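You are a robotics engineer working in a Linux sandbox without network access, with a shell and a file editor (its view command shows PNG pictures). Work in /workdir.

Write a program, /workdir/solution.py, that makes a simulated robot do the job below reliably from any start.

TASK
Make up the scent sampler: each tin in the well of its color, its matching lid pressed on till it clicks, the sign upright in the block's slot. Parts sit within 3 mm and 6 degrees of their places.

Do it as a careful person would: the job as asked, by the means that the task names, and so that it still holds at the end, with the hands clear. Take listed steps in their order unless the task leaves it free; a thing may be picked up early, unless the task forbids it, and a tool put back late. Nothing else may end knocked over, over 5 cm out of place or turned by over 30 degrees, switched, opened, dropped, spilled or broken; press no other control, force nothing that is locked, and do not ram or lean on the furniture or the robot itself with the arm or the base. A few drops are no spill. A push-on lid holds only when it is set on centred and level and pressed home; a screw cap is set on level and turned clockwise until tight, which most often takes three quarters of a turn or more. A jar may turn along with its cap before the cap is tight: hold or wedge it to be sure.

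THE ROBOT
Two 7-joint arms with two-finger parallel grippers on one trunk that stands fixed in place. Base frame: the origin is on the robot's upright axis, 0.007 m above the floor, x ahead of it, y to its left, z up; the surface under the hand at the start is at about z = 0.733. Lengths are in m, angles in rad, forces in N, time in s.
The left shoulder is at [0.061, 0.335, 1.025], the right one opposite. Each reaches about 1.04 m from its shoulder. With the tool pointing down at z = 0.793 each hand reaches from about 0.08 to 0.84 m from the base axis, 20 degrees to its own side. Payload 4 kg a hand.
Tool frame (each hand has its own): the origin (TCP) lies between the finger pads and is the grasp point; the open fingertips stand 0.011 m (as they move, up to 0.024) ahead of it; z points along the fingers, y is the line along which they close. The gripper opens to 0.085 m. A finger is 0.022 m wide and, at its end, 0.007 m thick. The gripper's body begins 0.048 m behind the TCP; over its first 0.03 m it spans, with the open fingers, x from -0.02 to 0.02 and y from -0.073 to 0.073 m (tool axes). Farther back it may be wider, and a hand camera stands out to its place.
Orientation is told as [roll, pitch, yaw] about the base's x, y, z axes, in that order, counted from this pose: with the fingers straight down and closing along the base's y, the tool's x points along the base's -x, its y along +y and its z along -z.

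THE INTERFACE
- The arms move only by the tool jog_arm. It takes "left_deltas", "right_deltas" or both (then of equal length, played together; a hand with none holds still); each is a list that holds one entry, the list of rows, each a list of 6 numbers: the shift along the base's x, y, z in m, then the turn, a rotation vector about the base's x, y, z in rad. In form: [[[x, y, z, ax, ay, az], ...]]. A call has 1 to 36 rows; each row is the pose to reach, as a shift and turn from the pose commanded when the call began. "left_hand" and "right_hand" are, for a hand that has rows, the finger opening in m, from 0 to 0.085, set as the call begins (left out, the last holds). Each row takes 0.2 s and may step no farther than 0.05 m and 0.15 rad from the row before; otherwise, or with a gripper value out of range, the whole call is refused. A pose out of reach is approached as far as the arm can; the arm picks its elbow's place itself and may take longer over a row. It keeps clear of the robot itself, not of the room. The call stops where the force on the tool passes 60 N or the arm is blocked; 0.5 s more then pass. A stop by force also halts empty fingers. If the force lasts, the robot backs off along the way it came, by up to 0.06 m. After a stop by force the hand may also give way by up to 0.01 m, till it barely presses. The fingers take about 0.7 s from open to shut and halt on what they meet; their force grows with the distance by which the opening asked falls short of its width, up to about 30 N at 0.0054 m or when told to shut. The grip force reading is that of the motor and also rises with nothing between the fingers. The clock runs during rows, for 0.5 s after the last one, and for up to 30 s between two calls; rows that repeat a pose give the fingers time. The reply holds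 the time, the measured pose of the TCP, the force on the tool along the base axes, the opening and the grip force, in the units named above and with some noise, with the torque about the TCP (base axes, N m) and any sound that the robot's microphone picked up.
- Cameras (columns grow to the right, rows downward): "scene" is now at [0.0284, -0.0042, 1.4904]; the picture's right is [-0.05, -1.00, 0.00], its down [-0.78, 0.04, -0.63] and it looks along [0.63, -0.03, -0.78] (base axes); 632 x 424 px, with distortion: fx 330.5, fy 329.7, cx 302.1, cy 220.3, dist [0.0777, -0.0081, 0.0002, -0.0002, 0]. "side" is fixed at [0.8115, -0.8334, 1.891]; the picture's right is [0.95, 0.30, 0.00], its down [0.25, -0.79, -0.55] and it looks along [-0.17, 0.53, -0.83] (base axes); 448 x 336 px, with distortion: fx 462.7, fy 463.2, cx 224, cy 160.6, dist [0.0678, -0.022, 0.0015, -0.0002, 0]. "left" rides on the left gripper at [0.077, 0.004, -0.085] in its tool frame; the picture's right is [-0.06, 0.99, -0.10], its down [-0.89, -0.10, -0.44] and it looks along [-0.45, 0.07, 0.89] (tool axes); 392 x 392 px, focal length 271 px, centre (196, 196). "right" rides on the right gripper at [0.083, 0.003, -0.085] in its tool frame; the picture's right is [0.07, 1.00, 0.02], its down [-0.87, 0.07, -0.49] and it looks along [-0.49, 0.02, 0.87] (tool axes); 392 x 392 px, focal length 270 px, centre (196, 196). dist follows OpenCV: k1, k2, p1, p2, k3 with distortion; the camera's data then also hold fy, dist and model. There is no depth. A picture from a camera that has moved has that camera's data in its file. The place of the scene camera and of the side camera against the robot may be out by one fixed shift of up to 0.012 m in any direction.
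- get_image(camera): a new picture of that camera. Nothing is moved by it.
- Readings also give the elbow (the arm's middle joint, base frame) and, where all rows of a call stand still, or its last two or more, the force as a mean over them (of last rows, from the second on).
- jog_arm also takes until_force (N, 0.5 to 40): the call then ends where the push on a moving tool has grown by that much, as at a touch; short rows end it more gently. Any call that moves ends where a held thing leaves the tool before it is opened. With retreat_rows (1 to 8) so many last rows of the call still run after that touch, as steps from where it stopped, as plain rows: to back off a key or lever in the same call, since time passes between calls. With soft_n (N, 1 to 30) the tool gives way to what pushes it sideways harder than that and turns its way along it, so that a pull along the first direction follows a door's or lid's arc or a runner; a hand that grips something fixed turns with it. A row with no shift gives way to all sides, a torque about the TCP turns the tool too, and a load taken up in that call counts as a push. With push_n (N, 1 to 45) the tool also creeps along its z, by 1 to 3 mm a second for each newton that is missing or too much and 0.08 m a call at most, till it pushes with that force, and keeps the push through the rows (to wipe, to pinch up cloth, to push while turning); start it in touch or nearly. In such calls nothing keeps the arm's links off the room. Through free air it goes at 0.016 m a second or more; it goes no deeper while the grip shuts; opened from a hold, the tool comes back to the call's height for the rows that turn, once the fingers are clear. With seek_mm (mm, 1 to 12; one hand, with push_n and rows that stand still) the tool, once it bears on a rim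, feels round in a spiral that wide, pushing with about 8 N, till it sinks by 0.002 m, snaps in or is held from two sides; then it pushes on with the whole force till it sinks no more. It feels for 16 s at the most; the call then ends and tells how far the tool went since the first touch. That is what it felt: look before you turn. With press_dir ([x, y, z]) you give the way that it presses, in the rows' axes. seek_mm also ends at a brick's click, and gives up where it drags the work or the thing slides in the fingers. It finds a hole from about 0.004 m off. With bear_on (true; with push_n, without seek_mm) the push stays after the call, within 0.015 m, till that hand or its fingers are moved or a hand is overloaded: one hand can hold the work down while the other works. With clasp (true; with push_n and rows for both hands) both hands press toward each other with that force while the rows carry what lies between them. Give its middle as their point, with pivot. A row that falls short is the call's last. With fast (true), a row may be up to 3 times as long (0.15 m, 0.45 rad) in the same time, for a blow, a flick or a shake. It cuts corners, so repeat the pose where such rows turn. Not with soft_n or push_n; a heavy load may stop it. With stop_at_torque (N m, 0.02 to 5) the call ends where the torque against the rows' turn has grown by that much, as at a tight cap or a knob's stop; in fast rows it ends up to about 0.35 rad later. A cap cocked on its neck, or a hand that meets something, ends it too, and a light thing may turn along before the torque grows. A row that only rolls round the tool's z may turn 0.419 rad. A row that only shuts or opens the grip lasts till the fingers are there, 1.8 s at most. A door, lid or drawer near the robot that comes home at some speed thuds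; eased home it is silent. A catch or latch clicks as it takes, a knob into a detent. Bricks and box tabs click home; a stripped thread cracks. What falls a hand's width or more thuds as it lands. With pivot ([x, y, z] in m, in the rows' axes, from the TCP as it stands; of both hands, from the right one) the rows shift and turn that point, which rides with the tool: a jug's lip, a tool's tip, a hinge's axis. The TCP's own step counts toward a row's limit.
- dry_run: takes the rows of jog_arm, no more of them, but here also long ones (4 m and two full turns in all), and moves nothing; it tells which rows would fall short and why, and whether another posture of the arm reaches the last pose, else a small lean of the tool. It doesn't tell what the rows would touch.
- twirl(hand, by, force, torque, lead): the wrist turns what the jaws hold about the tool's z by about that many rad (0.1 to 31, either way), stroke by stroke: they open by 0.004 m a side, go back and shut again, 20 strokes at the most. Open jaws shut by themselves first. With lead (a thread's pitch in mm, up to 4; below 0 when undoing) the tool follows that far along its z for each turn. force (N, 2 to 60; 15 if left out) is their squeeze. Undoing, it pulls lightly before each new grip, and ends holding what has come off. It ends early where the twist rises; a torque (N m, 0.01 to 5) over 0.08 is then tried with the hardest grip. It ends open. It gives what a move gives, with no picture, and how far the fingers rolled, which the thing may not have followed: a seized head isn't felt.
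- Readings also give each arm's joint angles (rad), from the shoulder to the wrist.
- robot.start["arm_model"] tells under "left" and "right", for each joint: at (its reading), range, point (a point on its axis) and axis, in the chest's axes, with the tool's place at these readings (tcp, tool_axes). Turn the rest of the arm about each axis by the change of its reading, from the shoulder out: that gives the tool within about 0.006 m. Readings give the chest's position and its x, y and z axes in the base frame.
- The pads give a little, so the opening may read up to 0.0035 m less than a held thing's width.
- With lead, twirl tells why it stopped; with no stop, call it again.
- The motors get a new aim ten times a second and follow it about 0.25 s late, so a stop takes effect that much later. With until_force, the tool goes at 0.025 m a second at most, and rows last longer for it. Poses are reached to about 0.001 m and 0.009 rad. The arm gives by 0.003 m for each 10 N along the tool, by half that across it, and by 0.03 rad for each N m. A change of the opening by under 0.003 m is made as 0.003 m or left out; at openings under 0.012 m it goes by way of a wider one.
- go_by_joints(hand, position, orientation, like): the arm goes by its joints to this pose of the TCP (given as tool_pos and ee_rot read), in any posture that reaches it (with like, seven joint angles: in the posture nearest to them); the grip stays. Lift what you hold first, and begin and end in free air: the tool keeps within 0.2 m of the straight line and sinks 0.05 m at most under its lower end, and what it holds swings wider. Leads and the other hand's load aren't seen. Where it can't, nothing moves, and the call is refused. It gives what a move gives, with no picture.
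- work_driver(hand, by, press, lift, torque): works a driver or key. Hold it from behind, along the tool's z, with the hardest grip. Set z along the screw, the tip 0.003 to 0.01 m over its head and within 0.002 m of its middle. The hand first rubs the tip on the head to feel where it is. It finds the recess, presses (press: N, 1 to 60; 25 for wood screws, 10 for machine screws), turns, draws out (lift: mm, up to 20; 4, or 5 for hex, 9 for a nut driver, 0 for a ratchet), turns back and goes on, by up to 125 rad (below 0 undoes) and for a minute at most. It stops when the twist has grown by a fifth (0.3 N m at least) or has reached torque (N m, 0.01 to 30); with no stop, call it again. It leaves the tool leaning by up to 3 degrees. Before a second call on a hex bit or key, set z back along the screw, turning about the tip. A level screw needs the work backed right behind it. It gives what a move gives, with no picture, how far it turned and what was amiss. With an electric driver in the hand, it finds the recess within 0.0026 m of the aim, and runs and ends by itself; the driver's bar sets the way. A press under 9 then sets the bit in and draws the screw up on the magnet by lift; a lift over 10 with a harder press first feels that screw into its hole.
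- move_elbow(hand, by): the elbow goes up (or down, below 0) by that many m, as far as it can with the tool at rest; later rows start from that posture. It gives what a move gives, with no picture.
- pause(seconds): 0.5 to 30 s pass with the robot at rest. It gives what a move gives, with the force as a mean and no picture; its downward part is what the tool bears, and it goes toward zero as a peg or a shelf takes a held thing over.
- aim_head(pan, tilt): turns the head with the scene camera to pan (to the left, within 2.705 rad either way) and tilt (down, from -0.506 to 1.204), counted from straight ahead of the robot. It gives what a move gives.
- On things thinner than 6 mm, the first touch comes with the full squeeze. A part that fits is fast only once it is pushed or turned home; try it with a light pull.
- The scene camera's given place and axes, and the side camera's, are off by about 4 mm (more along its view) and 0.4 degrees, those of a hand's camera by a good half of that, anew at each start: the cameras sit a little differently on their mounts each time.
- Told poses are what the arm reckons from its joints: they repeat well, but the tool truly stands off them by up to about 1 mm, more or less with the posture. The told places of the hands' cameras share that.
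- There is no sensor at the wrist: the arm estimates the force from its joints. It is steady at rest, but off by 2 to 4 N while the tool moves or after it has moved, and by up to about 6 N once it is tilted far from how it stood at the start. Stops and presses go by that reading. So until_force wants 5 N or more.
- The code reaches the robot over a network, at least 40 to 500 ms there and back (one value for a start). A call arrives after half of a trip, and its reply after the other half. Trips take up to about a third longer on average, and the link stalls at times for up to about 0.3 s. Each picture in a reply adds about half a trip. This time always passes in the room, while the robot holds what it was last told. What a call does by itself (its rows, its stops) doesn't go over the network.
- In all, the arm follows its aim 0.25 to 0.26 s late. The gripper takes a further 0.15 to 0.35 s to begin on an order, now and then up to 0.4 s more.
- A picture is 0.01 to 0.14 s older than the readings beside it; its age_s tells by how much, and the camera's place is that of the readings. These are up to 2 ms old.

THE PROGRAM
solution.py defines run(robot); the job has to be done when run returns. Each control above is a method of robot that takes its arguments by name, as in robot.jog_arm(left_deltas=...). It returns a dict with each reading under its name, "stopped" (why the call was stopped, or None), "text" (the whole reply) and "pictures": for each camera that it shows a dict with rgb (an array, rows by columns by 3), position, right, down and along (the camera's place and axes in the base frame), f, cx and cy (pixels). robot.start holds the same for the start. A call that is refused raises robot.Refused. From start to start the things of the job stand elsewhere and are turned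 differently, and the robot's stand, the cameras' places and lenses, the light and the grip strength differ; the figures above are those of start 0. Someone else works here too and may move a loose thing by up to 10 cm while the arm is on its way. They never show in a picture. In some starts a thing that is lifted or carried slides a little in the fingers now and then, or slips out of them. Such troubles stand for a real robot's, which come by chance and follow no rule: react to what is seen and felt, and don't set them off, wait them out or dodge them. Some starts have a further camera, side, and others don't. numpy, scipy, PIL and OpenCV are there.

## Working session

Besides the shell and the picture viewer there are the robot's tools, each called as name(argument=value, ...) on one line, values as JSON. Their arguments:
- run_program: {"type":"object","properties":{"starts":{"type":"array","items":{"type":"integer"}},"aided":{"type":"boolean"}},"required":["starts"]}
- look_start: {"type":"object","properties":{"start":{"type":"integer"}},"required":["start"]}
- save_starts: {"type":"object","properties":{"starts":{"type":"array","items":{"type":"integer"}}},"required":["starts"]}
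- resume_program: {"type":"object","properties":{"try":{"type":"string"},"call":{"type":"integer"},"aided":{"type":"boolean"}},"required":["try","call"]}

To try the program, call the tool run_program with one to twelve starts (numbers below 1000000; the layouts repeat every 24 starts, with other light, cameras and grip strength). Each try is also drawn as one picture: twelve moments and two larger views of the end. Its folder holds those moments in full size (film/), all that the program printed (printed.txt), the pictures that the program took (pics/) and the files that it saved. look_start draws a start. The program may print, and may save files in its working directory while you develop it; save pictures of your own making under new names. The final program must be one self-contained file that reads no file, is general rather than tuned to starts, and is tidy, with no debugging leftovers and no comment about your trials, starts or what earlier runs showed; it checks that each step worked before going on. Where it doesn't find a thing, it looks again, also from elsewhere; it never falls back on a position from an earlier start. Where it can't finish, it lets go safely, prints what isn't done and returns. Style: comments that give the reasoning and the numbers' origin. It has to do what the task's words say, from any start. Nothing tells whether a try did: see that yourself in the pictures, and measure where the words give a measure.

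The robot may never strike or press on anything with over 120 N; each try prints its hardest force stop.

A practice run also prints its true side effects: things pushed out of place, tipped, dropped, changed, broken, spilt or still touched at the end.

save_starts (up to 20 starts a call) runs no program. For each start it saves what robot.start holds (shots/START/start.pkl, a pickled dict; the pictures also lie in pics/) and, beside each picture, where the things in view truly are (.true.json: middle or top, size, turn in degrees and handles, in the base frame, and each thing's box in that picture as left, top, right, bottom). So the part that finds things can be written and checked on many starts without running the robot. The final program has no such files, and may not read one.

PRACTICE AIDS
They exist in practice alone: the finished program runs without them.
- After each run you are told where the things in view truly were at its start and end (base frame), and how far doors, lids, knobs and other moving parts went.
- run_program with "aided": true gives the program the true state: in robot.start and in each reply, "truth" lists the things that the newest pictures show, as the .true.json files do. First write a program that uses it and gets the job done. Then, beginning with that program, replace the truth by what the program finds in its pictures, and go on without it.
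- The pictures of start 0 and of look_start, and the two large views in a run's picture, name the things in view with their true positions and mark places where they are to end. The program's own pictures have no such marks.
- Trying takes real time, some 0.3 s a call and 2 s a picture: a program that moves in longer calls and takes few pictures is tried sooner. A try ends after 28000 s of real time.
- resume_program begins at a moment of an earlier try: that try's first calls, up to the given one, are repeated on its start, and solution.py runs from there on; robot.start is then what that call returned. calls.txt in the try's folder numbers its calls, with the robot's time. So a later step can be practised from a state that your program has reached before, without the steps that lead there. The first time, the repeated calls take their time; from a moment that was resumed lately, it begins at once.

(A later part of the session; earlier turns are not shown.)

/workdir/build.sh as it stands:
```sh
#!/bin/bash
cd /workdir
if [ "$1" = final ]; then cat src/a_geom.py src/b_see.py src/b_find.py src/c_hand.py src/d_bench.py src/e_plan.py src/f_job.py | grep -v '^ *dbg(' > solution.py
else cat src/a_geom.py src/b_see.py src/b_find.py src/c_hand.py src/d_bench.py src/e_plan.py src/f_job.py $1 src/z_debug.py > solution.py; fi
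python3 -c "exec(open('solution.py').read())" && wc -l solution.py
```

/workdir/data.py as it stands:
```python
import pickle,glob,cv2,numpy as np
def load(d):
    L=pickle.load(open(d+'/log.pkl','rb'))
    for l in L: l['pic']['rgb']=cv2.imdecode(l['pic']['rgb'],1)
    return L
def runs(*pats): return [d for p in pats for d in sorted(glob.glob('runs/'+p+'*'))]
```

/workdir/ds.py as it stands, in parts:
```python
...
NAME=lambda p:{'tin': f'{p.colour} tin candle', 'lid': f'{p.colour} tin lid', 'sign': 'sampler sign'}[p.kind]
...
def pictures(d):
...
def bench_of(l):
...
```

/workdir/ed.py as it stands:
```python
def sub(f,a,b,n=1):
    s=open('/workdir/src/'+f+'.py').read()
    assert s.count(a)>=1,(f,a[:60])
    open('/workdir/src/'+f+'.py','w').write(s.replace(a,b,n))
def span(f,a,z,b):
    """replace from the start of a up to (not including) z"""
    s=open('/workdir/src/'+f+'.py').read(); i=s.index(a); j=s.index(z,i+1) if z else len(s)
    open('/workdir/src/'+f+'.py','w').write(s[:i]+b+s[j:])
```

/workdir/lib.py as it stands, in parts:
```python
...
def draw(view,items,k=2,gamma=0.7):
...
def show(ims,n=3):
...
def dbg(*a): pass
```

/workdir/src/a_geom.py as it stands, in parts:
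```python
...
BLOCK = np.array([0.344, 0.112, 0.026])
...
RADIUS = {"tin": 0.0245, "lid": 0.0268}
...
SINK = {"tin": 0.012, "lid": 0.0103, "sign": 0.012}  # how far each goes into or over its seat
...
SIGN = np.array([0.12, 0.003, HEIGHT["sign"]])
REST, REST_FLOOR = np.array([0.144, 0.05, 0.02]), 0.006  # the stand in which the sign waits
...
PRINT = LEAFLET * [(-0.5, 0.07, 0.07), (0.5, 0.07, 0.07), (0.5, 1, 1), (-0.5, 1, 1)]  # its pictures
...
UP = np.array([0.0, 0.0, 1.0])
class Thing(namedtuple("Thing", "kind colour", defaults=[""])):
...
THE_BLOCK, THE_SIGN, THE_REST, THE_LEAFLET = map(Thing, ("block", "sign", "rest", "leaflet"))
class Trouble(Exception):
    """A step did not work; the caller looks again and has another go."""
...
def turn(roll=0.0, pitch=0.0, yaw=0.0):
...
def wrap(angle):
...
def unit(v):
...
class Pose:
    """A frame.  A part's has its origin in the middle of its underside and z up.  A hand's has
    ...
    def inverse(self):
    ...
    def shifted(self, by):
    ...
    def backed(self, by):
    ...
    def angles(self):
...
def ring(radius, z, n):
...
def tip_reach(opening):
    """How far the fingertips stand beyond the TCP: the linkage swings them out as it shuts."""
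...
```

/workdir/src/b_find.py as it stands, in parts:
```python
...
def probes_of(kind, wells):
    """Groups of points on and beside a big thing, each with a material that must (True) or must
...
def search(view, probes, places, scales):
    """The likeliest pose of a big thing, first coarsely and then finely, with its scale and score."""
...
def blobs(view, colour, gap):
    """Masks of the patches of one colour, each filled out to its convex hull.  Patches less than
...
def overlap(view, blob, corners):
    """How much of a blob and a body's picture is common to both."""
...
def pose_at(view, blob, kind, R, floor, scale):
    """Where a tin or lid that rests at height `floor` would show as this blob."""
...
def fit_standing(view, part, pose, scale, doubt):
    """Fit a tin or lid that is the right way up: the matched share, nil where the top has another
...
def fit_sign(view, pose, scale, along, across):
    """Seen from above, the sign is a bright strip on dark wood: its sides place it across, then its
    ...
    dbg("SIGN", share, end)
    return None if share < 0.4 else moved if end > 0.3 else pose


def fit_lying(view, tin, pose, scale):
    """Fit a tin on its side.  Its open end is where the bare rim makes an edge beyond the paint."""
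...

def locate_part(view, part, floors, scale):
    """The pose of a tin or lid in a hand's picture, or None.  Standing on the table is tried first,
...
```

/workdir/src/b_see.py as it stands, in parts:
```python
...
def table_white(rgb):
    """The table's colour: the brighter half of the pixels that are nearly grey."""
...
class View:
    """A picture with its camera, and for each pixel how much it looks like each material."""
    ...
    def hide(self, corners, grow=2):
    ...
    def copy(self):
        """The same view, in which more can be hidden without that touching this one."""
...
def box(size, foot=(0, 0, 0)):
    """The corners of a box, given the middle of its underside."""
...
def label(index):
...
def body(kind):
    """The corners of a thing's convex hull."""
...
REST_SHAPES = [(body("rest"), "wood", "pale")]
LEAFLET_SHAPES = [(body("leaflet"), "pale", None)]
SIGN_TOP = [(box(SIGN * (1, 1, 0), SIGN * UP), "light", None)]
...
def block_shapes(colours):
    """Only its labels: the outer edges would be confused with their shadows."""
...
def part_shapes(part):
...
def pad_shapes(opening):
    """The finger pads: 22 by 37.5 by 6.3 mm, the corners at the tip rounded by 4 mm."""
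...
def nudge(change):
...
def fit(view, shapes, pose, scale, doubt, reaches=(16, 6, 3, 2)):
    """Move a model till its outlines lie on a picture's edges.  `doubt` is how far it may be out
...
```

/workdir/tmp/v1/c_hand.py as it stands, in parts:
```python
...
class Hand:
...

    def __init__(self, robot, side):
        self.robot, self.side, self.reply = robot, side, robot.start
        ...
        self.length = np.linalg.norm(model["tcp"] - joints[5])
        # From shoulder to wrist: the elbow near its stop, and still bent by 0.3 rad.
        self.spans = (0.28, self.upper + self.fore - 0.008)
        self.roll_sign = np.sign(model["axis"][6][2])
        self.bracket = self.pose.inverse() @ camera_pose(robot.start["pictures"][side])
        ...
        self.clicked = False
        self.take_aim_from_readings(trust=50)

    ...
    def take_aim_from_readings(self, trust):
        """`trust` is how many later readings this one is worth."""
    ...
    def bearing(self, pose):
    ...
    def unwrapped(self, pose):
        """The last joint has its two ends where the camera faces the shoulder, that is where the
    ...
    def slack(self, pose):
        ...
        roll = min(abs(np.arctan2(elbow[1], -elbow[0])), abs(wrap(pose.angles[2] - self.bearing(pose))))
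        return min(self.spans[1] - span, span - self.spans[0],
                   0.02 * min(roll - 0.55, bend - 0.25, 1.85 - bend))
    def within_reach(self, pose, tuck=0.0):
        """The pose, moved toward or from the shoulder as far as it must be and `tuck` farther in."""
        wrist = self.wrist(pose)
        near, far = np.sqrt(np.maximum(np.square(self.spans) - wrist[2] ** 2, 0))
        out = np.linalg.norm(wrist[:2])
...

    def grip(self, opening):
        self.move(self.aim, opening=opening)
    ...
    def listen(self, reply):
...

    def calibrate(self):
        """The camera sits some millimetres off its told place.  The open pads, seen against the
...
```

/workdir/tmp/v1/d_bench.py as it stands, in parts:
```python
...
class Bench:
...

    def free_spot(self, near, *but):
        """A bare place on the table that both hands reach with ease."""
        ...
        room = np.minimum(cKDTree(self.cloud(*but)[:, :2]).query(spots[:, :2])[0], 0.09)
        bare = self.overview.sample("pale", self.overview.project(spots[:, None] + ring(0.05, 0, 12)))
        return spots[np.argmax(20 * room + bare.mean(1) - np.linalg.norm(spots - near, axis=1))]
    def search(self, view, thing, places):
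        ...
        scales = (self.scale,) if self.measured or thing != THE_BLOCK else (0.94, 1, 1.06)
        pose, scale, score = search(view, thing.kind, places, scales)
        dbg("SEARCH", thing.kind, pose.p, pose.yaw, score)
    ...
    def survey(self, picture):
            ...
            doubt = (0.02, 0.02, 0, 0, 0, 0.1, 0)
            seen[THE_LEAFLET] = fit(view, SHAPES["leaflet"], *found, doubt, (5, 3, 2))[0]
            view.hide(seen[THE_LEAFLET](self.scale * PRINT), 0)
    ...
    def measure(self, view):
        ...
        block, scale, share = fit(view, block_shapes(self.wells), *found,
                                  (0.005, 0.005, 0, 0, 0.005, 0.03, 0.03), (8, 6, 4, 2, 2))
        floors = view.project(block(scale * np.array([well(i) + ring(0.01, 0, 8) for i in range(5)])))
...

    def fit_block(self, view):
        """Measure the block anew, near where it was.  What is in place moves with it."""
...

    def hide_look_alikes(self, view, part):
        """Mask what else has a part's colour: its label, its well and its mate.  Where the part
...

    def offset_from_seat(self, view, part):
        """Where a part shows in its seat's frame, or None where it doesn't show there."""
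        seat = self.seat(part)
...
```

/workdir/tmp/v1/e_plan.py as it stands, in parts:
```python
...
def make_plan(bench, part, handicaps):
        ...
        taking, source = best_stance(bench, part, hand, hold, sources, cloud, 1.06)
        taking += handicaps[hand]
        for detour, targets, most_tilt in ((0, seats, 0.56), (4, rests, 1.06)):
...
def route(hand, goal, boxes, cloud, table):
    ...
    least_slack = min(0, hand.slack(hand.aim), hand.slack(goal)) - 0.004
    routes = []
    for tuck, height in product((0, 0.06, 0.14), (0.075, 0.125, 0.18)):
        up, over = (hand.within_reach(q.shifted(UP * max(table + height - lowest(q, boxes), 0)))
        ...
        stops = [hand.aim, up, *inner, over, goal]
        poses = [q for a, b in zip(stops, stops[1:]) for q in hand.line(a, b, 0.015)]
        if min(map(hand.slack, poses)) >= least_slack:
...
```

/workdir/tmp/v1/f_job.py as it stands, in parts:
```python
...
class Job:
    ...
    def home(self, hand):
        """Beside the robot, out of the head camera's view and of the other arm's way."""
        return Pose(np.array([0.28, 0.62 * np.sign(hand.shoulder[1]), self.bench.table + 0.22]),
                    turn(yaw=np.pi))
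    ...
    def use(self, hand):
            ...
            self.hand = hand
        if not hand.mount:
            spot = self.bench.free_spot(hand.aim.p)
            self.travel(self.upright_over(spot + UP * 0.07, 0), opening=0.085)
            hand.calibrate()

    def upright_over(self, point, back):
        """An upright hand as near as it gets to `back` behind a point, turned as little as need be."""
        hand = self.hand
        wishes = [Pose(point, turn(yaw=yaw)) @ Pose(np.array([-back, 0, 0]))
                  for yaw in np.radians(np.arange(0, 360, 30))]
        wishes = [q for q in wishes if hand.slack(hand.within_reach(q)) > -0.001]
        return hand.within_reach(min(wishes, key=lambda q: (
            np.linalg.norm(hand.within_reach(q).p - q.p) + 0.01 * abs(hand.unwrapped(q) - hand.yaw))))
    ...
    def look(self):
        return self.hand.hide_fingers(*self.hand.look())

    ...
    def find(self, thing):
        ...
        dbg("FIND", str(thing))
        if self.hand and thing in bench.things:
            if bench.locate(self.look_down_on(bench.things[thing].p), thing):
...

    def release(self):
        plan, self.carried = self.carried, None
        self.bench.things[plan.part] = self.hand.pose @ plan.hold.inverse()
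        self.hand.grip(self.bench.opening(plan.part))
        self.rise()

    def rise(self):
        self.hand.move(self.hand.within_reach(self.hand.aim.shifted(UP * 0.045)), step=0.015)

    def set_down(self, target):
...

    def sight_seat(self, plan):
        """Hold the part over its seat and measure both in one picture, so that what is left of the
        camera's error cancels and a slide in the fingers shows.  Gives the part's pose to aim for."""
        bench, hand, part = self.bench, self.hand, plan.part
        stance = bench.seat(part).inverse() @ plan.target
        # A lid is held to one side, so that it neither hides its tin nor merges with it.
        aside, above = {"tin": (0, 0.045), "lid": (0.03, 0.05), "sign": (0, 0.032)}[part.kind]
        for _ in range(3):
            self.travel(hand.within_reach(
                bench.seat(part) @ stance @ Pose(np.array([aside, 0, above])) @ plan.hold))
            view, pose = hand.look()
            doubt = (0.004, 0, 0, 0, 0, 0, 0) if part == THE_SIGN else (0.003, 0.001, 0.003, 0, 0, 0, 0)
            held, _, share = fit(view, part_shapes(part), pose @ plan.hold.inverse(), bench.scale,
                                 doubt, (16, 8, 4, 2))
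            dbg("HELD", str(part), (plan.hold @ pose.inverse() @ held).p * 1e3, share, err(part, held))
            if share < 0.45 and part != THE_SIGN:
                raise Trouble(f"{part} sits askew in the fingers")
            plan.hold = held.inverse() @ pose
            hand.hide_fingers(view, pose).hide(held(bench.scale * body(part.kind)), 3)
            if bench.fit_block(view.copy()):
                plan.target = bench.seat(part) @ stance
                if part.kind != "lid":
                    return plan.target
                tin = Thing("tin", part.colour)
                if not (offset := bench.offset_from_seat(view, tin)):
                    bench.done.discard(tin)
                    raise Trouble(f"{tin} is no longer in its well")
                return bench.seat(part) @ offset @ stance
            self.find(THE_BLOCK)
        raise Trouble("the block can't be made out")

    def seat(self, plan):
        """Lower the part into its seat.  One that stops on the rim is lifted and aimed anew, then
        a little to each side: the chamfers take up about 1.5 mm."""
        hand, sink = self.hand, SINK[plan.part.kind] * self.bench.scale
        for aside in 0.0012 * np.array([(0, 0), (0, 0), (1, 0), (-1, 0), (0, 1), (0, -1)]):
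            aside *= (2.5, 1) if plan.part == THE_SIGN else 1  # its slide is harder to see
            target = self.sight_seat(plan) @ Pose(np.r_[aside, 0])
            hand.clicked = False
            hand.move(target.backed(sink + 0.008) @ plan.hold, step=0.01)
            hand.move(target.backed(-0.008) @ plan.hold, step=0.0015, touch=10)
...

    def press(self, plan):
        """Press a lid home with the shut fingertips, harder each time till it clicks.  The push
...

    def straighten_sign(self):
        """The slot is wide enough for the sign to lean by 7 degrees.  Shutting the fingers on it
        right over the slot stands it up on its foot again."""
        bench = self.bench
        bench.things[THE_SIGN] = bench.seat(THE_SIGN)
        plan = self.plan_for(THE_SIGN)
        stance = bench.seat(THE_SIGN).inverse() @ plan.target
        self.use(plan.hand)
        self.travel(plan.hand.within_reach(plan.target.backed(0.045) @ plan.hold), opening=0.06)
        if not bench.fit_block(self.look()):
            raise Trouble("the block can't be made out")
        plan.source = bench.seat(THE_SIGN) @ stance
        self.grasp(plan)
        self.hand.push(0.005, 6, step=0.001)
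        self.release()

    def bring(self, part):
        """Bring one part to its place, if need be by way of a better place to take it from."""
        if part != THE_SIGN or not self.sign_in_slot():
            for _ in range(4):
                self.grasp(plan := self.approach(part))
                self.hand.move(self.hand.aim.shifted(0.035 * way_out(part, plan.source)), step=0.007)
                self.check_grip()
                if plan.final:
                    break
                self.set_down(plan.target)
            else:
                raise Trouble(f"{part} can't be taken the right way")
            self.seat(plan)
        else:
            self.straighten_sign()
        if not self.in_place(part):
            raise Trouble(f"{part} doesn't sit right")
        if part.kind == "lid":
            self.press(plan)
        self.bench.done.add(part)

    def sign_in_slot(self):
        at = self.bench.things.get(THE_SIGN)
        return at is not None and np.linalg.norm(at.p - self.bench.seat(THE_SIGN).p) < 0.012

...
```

```bash
cd /workdir && python3 - <<'E'
from ed import *
sub('b_find','None if share < 0.4 else','None if share < 0.35 else')
span('b_find','def locate_part',None,'''def locate_part(view, part, last, table, scale):
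    """The pose of a tin or lid in a hand's picture, or None.  It is sought where it was last, then
    standing anywhere on the table, then in whatever way a fall may have left it.  A true fit
    matches some 0.7 of the outline, a false one under 0.3; the freer ones bear a handicap."""
    patches = blobs(view, part.colour, 13)

    def guesses(tips, floors):
        for blob, tip, floor in product(patches, np.radians(tips), floors):
            for yaw in np.radians(np.arange(0, 360, 30 if tip else 360)):
                pose = pose_at(view, blob, part.kind, turn(0, tip, yaw), table + floor * scale, scale)
                if overlap(view, blob, pose(scale * body(part.kind))) > 0.45:
                    yield pose

    def unmoved():
        if last and last.tilt < 0.1:
            raised = last.p[2] > table + 0.006
            pose = Pose(np.r_[last.p[:2], last.p[2] if raised else table])
            yield fit_standing(view, part, pose, scale, (0.005, 0.005, 0.002 * raised, 0, 0, 0, 0))

    def moved():
        for pose in guesses([0], [0]):
            yield fit_standing(view, part, pose, scale, (0.005, 0.005, 0, 0, 0, 0, 0))

    def fallen():
        for pose in guesses([0, 25], [0, BLOCK[2], 0.04]):
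            for _ in range(2):
                share, pose = fit_standing(view, part, pose, scale, (0.004, 0.004, 0.004, 0.1, 0.1, 0, 0))
            if pose(scale * body(part.kind))[:, 2].min() > table - 0.004:
                yield share - 0.1, pose
        for pose in guesses([90] * (part.kind == "tin"), [0]):
            share, pose = fit_lying(view, part, pose, scale)
            yield share - 0.25, pose

    best = (0.38, None)
    for fits in (unmoved, moved, fallen):
        if best[0] < 0.55:
            best = max([best, *fits()], key=lambda found: found[0])
            dbg("LOCATE", fits.__name__, best[0])
    return best[1]
''')

# hand
span('c_hand','        # From shoulder to wrist','        self.roll_sign','''        self.span = self.upper + self.fore - 0.008  # with the elbow still bent by 0.3 rad
''')
sub('c_hand','''    def __init__(self, robot, side):''','''    # Nearer than this to the shoulder's upright axis, the wrist would bring the upper arm upright,
    # where the arm can fold over into a posture from which it reaches little.
    NEAREST = 0.31

    def __init__(self, robot, side):''')
sub('c_hand','min(self.spans[1] - span, span - self.spans[0],','min(self.span - span, np.hypot(*wrist[:2]) - self.NEAREST,')
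span('c_hand','        near, far = np.sqrt','    def grip','''        out, far = np.hypot(*wrist[:2]), np.sqrt(self.span ** 2 - wrist[2] ** 2)
        return pose.shifted(unit(wrist * (1, 1, 0)) * (max(min(out, far) - tuck, self.NEAREST) - out))

    def sweep(self, start, goal, step, yaws=None):
        """Poses along a move, within a row's limits of 0.05 m and 0.15 rad.  The wrist swings round
        the shoulder, and so stays within reach; a short or upright move comes out straight."""
        ends = [np.r_[np.hypot(*self.wrist(q)[:2]), self.bearing(q), q.p[2], q.angles[:2], yaw]
                for q, yaw in zip((start, goal), yaws or map(self.unwrapped, (start, goal)))]

        def poses(rows):
            for out, bearing, z, *angles in np.linspace(*ends, rows + 1):
                wrist = Pose(self.shoulder + turn(yaw=bearing)[:, 0] * out, turn(*angles))
                yield Pose(np.r_[wrist.backed(-self.length).p[:2], z], wrist.R)

        pace = 4 * np.linalg.norm(np.diff([q.p for q in poses(4)], axis=0), axis=1).max()
        return list(poses(int(np.ceil(max(pace / step, np.abs(ends[1] - ends[0])[3:].sum() / 0.14, 1)))))[1:]

    def move(self, goal, step=0.045, opening=None, touch=None):
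        """Go to a pose, by `step` a row.  With `touch` (N) it ends early at that force, and then
        returns True."""
        start, goal_yaw = self.aim, self.unwrapped(goal)
        if np.allclose(goal.R, start.R, atol=0.05) and np.allclose(goal.p, start.p, atol=0.1):
            goal_yaw = self.yaw + wrap(goal_yaw - self.yaw)
        poses = self.sweep(start, goal, step, (self.yaw, goal_yaw))
        options = {} if touch is None else {"until_force": touch}
        if opening is not None:
            options[self.side + "_hand"] = float(np.clip(opening, 0, 0.085))
        # A call has 36 rows at most, and a rotation vector has to stay under half a turn.
        per_call = 36 if abs(goal_yaw - self.yaw) < 2 else 21
        for first in range(0, len(poses), per_call):
            part = poses[first:first + per_call]
            rows = [np.r_[q.p - self.aim.p, Rotation.from_matrix(q.R @ self.aim.R.T).as_rotvec()]
                    for q in part]
            self.reply = self.robot.jog_arm(
                **{self.side + "_deltas": [np.array(rows).tolist()]}, **options)
            self.listen(self.reply)
            self.aim, self.yaw = part[-1], goal_yaw
            stopped = self.reply["stopped"] or ""
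            if touch is not None and "as much as was asked" in stopped:
                # The robot leaves its aim on the line, as far along as the tool got.
                along = unit(goal.p - start.p)
                self.aim = Pose(start.p + along * ((self.pose.p - start.p) @ along), goal.R)
                return True
            miss = self.aim.inverse() @ self.pose
            astray = np.linalg.norm(miss.p) > 0.0025
            if stopped or astray and "out of reach" in self.reply["text"]:
                self.take_aim_from_readings(trust=1)
                raise Trouble(f"the {self.side} arm {stopped or 'fell short'}")
            if astray:  # held far off its aim, the robot counts on from where the tool is
                self.trust = 0
            if touch is None:
                # Readings scatter round the commanded pose by a millimetre: their mean finds it.
                self.trust = min(self.trust + 1, 10)
                self.aim = self.aim @ nudge(np.r_[miss.p, miss.angles] / self.trust)
        return False

''')
sub('c_hand','trust=50','trust=10')
span('c_hand','    def calibrate',None,'''    def calibration(self):
        """The camera sits some millimetres off its told place.  The open pads, seen against the
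        bare table, are where they are known to be, and so show where it truly is.  Gives how
        clearly they showed, that place and the table's colour."""
        picture, width = self.picture(), self.width
        view = View(picture, self.bracket, white := table_white(picture["rgb"]))
        for side in (-1, 1):  # the linkage behind and above each pad is dark, too
            view.hide(box((0.024, 0.03, 0.05), (0, side * (width / 2 + 0.021), 0.003 - tip_reach(width))))
            view.hide(box((0.03, 0.04, 0.03), (0, side * (width / 2 + 0.015), 0.034 - tip_reach(width))))
        pads, _, share = fit(view, pad_shapes(width), Pose(np.zeros(3)), 1, (0.003, 0.003, 0.003, 0, 0, 0, 0))
        dbg("PADS", self.side, pads.p * 1e3, share)
        return share, pads.inverse() @ self.bracket, white
''')

# bench
sub('d_bench','search(view, thing.kind, places, scales)','search(view, probes_of(thing.kind, self.wells), places, scales)')
sub('d_bench','SHAPES["leaflet"]','LEAFLET_SHAPES')
sub('d_bench','ring(0.05, 0, 12)','ring(0.08, 0, 12)')
sub('d_bench','(8, 6, 4, 2, 2))','(10, 5, 3, 3, 2))')
sub('d_bench','''    def free_spot''','''    def is_seated(self, part):
        """Whether a part was last seen down in its seat; a lid rests 2 mm high until it is pressed.
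        Beyond 2 degrees the sign topples against the slot's side."""
        offset = self.seat(part).inverse() @ self.things[part]
        high, tilt = (0.003, 0.03) if part == THE_SIGN else (0.006, 0.1)
        return np.hypot(*offset.p[:2]) < 0.003 and offset.p[2] < high and offset.tilt < tilt

    def free_spot''')
span('d_bench','    def fit_block','    def hide_look_alikes','''    def fit_block(self, view, near=None):
        """Measure the block anew; False if it isn't there.  What is in place moves with it."""
        view, near = view.copy(), near or self.things[THE_BLOCK]
        carried_along = near @ self.things[THE_BLOCK].inverse()
        for part in self.done:
            view.hide(carried_along(self.hull(part)), 3)
        block, _, share = fit(view, block_shapes(self.wells), Pose(np.r_[near.p[:2], self.table], near.R),
                              self.scale, (0.003, 0.003, 0.001, 0, 0, 0.01, 0))
        dbg("BLOCK", (block.p - near.p) * 1e3, (block.yaw - near.yaw) * 1e3, share)
        if share > 0.55:
            self.things[THE_BLOCK] = block
            self.things.update({part: self.seat(part) for part in self.done})
        return share > 0.55

    def fit_rest(self, view, near):
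        """Measure the sign in its rest; False if it isn't there."""
        if near.inverse()(view.camera.p)[0] > 0:  # it reads the same from behind: use the nearer end
            near = near @ Pose(np.zeros(3), turn(yaw=np.pi))
        rest, _, share = fit(view, REST_SHAPES, near, self.scale, (0.006, 0.006, 0, 0, 0, 0.1, 0), (24, 8, 3, 2))
        sign = fit_sign(view, rest.shifted(UP * REST_FLOOR * self.scale), self.scale, 0.002, 0.004)
        dbg("REST", rest.p, rest.yaw, share)
        if share < 0.25 or not sign:
            return False
        self.things.update({THE_REST: rest, THE_SIGN: self.leaning(sign, rest)})
        return True

    def leaning(self, sign, slot):
        """Where the sign's top shows well off its slot, its foot is still in there and it leans."""
        off = -sign.inverse()(slot.p)[1]
        return sign if abs(off) < 0.004 else sign @ nudge(np.array([0, -off, 0, -off / SIGN[2] / self.scale, 0, 0]))

    def locate(self, view, thing):
        """Look for a thing anywhere in a hand's picture; True if it is there."""
        if THE_LEAFLET in self.things:
            view.hide(self.things[THE_LEAFLET](self.scale * PRINT))
        if thing == THE_BLOCK:
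            found = self.search(view, thing, self.places_in(view))
            if found and not self.measured:
                self.things[thing], self.scale = found
            return bool(found) and (not self.measured or self.fit_block(view, found[0]))
        if thing == THE_SIGN:  # pale on pale it is hard to find, but its dark rest is not
            view.hide(self.hull(THE_BLOCK))
            if THE_REST in self.things and self.fit_rest(view, self.things[THE_REST]):
                return True
            found = self.search(view, THE_REST, self.places_in(view))
            return bool(found) and self.fit_rest(view, found[0])
        for other, pose in self.things.items():  # its neighbours, for the fingers to pass them
            if other.kind in RADIUS and other != thing and other not in self.done:
                share, pose = fit_standing(view, other, pose, self.scale, (0.005, 0.005, 0, 0, 0, 0, 0))
                if share > 0.55:
                    self.things[other] = pose
        self.hide_look_alikes(view, thing)
        if pose := locate_part(view, thing, self.things.get(thing), self.table, self.scale):
            self.things[thing] = pose
        return bool(pose)

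''')
span('d_bench','\n    def offset_from_seat',None,'')

# plan
sub('e_plan','hand.line(a, b, 0.015)','hand.sweep(a, b, 0.015)')
sub('e_plan','''        taking += handicaps[hand]''','''        taking += handicaps[hand] + 15 * abs(hold.p[0]) * (part == THE_SIGN)''')
sub('e_plan','''    routes = []
    for tuck, height in product((0, 0.06, 0.14), (0.075, 0.125, 0.18)):''','''    routes, direct = [], [(0, 0)] * bool(np.linalg.norm(goal.p - hand.aim.p) < 0.03)
    for tuck, height in [*direct, *product((0, 0.06, 0.14), (0.075, 0.125, 0.18))]:''')

# job
sub('f_job','0.28, 0.62 * np.sign','0.32, 0.68 * np.sign')
span('f_job','        if not hand.mount:','    def upright_over','''        if not hand.mount:
            spot, best = self.bench.free_spot(hand.aim.p) + UP * 0.06, (0.4, None, None)
            for yaw in np.radians([180, 125, 235]):
                if best[0] < 0.8:
                    self.travel(hand.within_reach(Pose(spot, turn(yaw=yaw)) @ Pose(np.array([-0.04, 0, 0]))),
                                opening=0.085)
                    best = max(best, hand.calibration(), key=lambda found: found[0])
            _, hand.mount, hand.white = best
        if not hand.mount:
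            raise Trouble(f"the {hand.side} camera doesn't show the fingers clearly")

''')
sub('f_job','''        if self.hand and thing in bench.things:''','''        if self.hand and self.hand.mount and thing in bench.things:''')
span('f_job','    def release','    def rise','''    def release(self):
        plan, self.carried = self.carried, None
        self.bench.things[plan.part] = self.hand.pose @ plan.hold.inverse()
        if plan.part == THE_SIGN:  # 2 mm to either side: it can rock itself to rest, but not topple
            self.hand.grip(self.bench.thickness(THE_SIGN) + 0.004)
        self.hand.grip(self.bench.opening(plan.part))
        self.rise()

''')
span('f_job','    def sight_seat','    def press','''    def sight_seat(self, plan):
        """Hold the part near its seat and measure both in one picture, so that what is left of the
        camera's error cancels and a slide in the fingers shows.  Gives the part's pose to aim for."""
        bench, hand, part = self.bench, self.hand, plan.part
        stance = bench.seat(part).inverse() @ plan.target
        # A tin or lid is held away from the camera, so that it hides neither seat nor label.
        aside, above = {"tin": (0.04, 0.061), "lid": (0.035, 0.045), "sign": (0, 0.032)}[part.kind]
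        for higher in (0, 0.03, 0):
            self.travel(hand.within_reach(
                bench.seat(part) @ stance @ Pose(np.array([aside, 0, above + higher])) @ plan.hold))
            view, pose = hand.look()
            held = self.see_held(view, part, pose @ plan.hold.inverse())
            plan.hold = held.inverse() @ pose
            hand.hide_fingers(view, pose).hide(held(bench.scale * body(part.kind)), 3)
            if bench.fit_block(view):
                plan.target = bench.seat(part) @ stance
                return plan.target.shifted(self.play_of_tin(view, part.colour) if part.kind == "lid" else 0)
            if higher:
                self.find(THE_BLOCK)
        raise Trouble("the block can't be made out")

    def see_held(self, view, part, expected):
        """The jaws centre a part between them, but it may have slid along the pads."""
        if part == THE_SIGN:
            share, held = 1, fit_sign(view, expected, self.bench.scale, 0.003, 0.001) or expected
        else:
            share, held = fit_standing(view, part, expected, self.bench.scale, (0.003, 0.001, 0.003, 0, 0, 0, 0))
        dbg("HELD", str(part), (expected.inverse() @ held).p * 1e3, share, err(part, held))
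        if share < 0.38:
            raise Trouble(f"{part} sits askew in the fingers")
        return held

    def play_of_tin(self, view, colour):
        """How far a tin stands off the middle of its well, which leaves it a millimetre."""
        bench, tin = self.bench, Thing("tin", colour)
        share, pose = fit_standing(view, tin, bench.seat(tin), bench.scale, (0.002, 0.002, 0.0005, 0, 0, 0, 0))
        dbg("PLAY", (pose.p - bench.seat(tin).p) * 1e3, share, err(tin, pose))
        if share < 0.3:
            bench.done.discard(tin)
            raise Trouble(f"{tin} is no longer in its well")
        return pose.p - bench.seat(tin).p

    def seat(self, plan):
        """Lower the part into its seat.  One that stops on the rim is lifted and aimed anew, then
        a little to each side: the chamfers take up about 1.5 mm."""
        hand, sink = self.hand, SINK[plan.part.kind] * self.bench.scale
        for aside in 0.0012 * np.array([(0, 0), (0, 0), (1, 0), (-1, 0), (0, 1), (0, -1)]):
            target = self.sight_seat(plan) @ Pose(np.r_[aside, 0])
            self.travel(target.backed(sink + 0.012) @ plan.hold)
            hand.clicked = False
            hand.move(target.backed(-0.008) @ plan.hold, step=0.0015, touch=10)
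            short = hand.pose.p[2] - (target @ plan.hold).p[2]
            dbg("SEAT", str(plan.part), (hand.pose.p - (target @ plan.hold).p) * 1e3)
            self.check_grip()
            if short < sink - 0.0045:
                if short > 0.004:  # it is in, but rubs
                    hand.push(0.012, 16)
                return self.release()
            hand.move(hand.aim.shifted(UP * 0.015))
        raise Trouble(f"{plan.part} doesn't go into its place")

    def inspect(self, part):
        """Look how a part sits that the hand has just let go of."""
        bench, view = self.bench, self.look()
        seen = bench.fit_block(view) and (self.see_sign(view) if part == THE_SIGN else bench.locate(view, part))
        dbg("SITS", str(part), seen, (bench.seat(part).inverse() @ bench.things[part]).p * 1e3, np.degrees(bench.things[part].tilt), err(part, bench.things[part]))
        if not (seen and bench.is_seated(part)):
            raise Trouble(f"{part} doesn't sit right")

    def see_sign(self, view):
        """From straight above, the sign's top shows whether it leans.  From a little to the side, it
        shows how high it stands, that is whether an end has stayed up on the block."""
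        bench, hand = self.bench, self.hand
        seat = bench.seat(THE_SIGN)
        seat = seat @ Pose(np.zeros(3), turn(yaw=np.pi * (seat.R[:, 0] @ hand.aim.R[:, 0] < 0)))
        camera_y = bench.seat(THE_SIGN).inverse()(view.camera.p)[1]
        self.travel(hand.within_reach(hand.aim.shifted(bench.seat(THE_SIGN).R[:, 1] * -0.022)))
        side_view, sign = self.look(), seat
        for _ in range(2):
            if not (sign := fit_sign(view, sign, bench.scale, 0.001, 0.007)):
                return False
            sign = fit(side_view, SIGN_TOP, sign, bench.scale, (0, 0, 0.005, 0, 0.05, 0, 0), (5, 3, 2))[0]
        bench.things[THE_SIGN] = bench.leaning(sign, seat)
        return True

''')
span('f_job','    def straighten_sign','    def sign_in_slot','''    def straighten_sign(self):
        """The slot lets the sign lean by 7 degrees.  Shutting the fingers on it right over the slot
        stands it on its foot again; an end that is up on the block drops in when drawn off it."""
        bench = self.bench
        askew, bench.things[THE_SIGN] = bench.things[THE_SIGN], bench.seat(THE_SIGN)
        plan = self.plan_for(THE_SIGN)
        stance = bench.seat(THE_SIGN).inverse() @ plan.target
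        self.use(hand := plan.hand)
        self.travel(hand.within_reach(plan.target.backed(0.05) @ plan.hold), opening=0.06)
        if not bench.fit_block(self.look()):
            self.find(THE_BLOCK)
            raise Trouble("the block has moved")
        plan.source = bench.seat(THE_SIGN) @ stance
        self.grasp(plan)
        if abs(askew.R[2, 0]) > 0.05:
            downhill = -np.sign(askew.R[2, 0]) * unit(askew.R[:, 0] * (1, 1, 0))
            hand.move(hand.aim.shifted(0.01 * downhill), step=0.002, touch=8)
        else:
            hand.push(0.005, 6, step=0.001)
        self.release()

    def bring(self, part):
        """Bring one part to its place, if need be by way of a better place to take it from."""
        if part == THE_SIGN and self.sign_in_slot():
            self.straighten_sign()
        else:
            for _ in range(4):
                plan = self.approach(part)
                if self.bench.is_seated(part):
                    break
                self.grasp(plan)
                self.hand.move(self.hand.aim.shifted(0.035 * way_out(part, plan.source)), step=0.007)
                self.check_grip()
                if plan.final:
                    self.seat(plan)
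                    break
                self.set_down(plan.target)
        self.inspect(part)
        if part.kind == "lid":
            self.press(plan)
        self.bench.done.add(part)

''')
sub('f_job','''        camera_y = bench.seat(THE_SIGN).inverse()(view.camera.p)[1]
''','')
sub('f_job','''        return self.hand.hide_fingers(*self.hand.look())''','''        view, pose = self.hand.look()
        if plan := self.carried:
            view.hide((pose @ plan.hold.inverse())(self.bench.scale * body(plan.part.kind)), 3)
        return self.hand.hide_fingers(view, pose)''')
sub('f_job','np.linalg.norm(at.p - self.bench.seat(THE_SIGN).p) < 0.012','np.linalg.norm(at.p - self.bench.seat(THE_SIGN).p) < 0.025')
E
./build.sh; cat > t_mul.py <<'E'
from ds import *
import lib,time
lib.dbg=lambda *a: print('   ',*[np.round(x,2) if not isinstance(x,str) else x for x in a],end='')
ims=[]
for r,ii,p in (('009_start7',(40,52,53,69,71),Thing('lid','pink')),('009_start0',(41,45),Thing('tin','pink')),('010_start28',(62,63),Thing('lid','pink')),('009_start0',(34,),Thing('lid','yellow'))):
    for i,l,h,pose,mk in pictures('runs/'+r):
        if i in ii:
            b=bench_of(l); t=l['T'][NAME(p)]; v=h.hide_fingers(mk(),pose); b.things[p]=b.seat(p); b.done.discard(p); t0=time.time()
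            ok=b.locate(v,p); q=b.things[p]
            print('\n',r,i,ok,(q(UP*t['size'][2]/2)-t['centre'])*1e3,round(np.degrees(q.tilt)),t['tilt'],b.is_seated(p),round(time.time()-t0,1))
            ims.append(draw(v,[(part_shapes(p),q,b.scale)],1))
show(ims,4)
E
OMP_NUM_THREADS=1 python3 t_mul.py
```

```text
1500 solution.py
    LOCATE unmoved 0.38    LOCATE moved 0.38    LOCATE fallen 0.42
 009_start7 40 True [-0.25  1.34  0.77] 36 35 False 2.6
    LOCATE unmoved 0.38    LOCATE moved 0.38    LOCATE fallen 0.38
 009_start7 52 False [-22.23 -15.79  -0.68] 0 35 True 2.7
    LOCATE unmoved 0.38    LOCATE moved 0.38    LOCATE fallen 0.46
 009_start7 53 True [0.35 0.14 0.37] 37 35 False 2.7
    LOCATE unmoved 0.38    LOCATE moved 0.38    LOCATE fallen 0.38
 009_start7 69 False [-19.23 -13.79  -0.68] 0 36 True 3.1
    LOCATE unmoved 0.38    LOCATE moved 0.38    LOCATE fallen 0.38
 009_start7 71 False [-19.23 -13.79  -0.68] 0 36 True 2.5
    LOCATE unmoved 0.73
 009_start0 41 True [-0.94 -0.65 -1.11] 0 0 True 0.0
    LOCATE unmoved 0.7
 009_start0 45 True [-1.02  0.19 -1.4 ] 0 0 True 0.0
    LOCATE unmoved 0.38    LOCATE moved 0.39    LOCATE fallen 0.39
 010_start28 62 True [ 0.46 -1.1   0.  ] 0 0 False 4.1
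    LOCATE unmoved 0.38    LOCATE moved 0.38    LOCATE fallen 0.38
 010_start28 63 False [-17.41 165.19  40.28] 0 0 True 2.4
    LOCATE unmoved 0.38    LOCATE moved 0.78
 009_start0 34 True [-0.43  1.04  0.  ] 0 0 False 0.1
```

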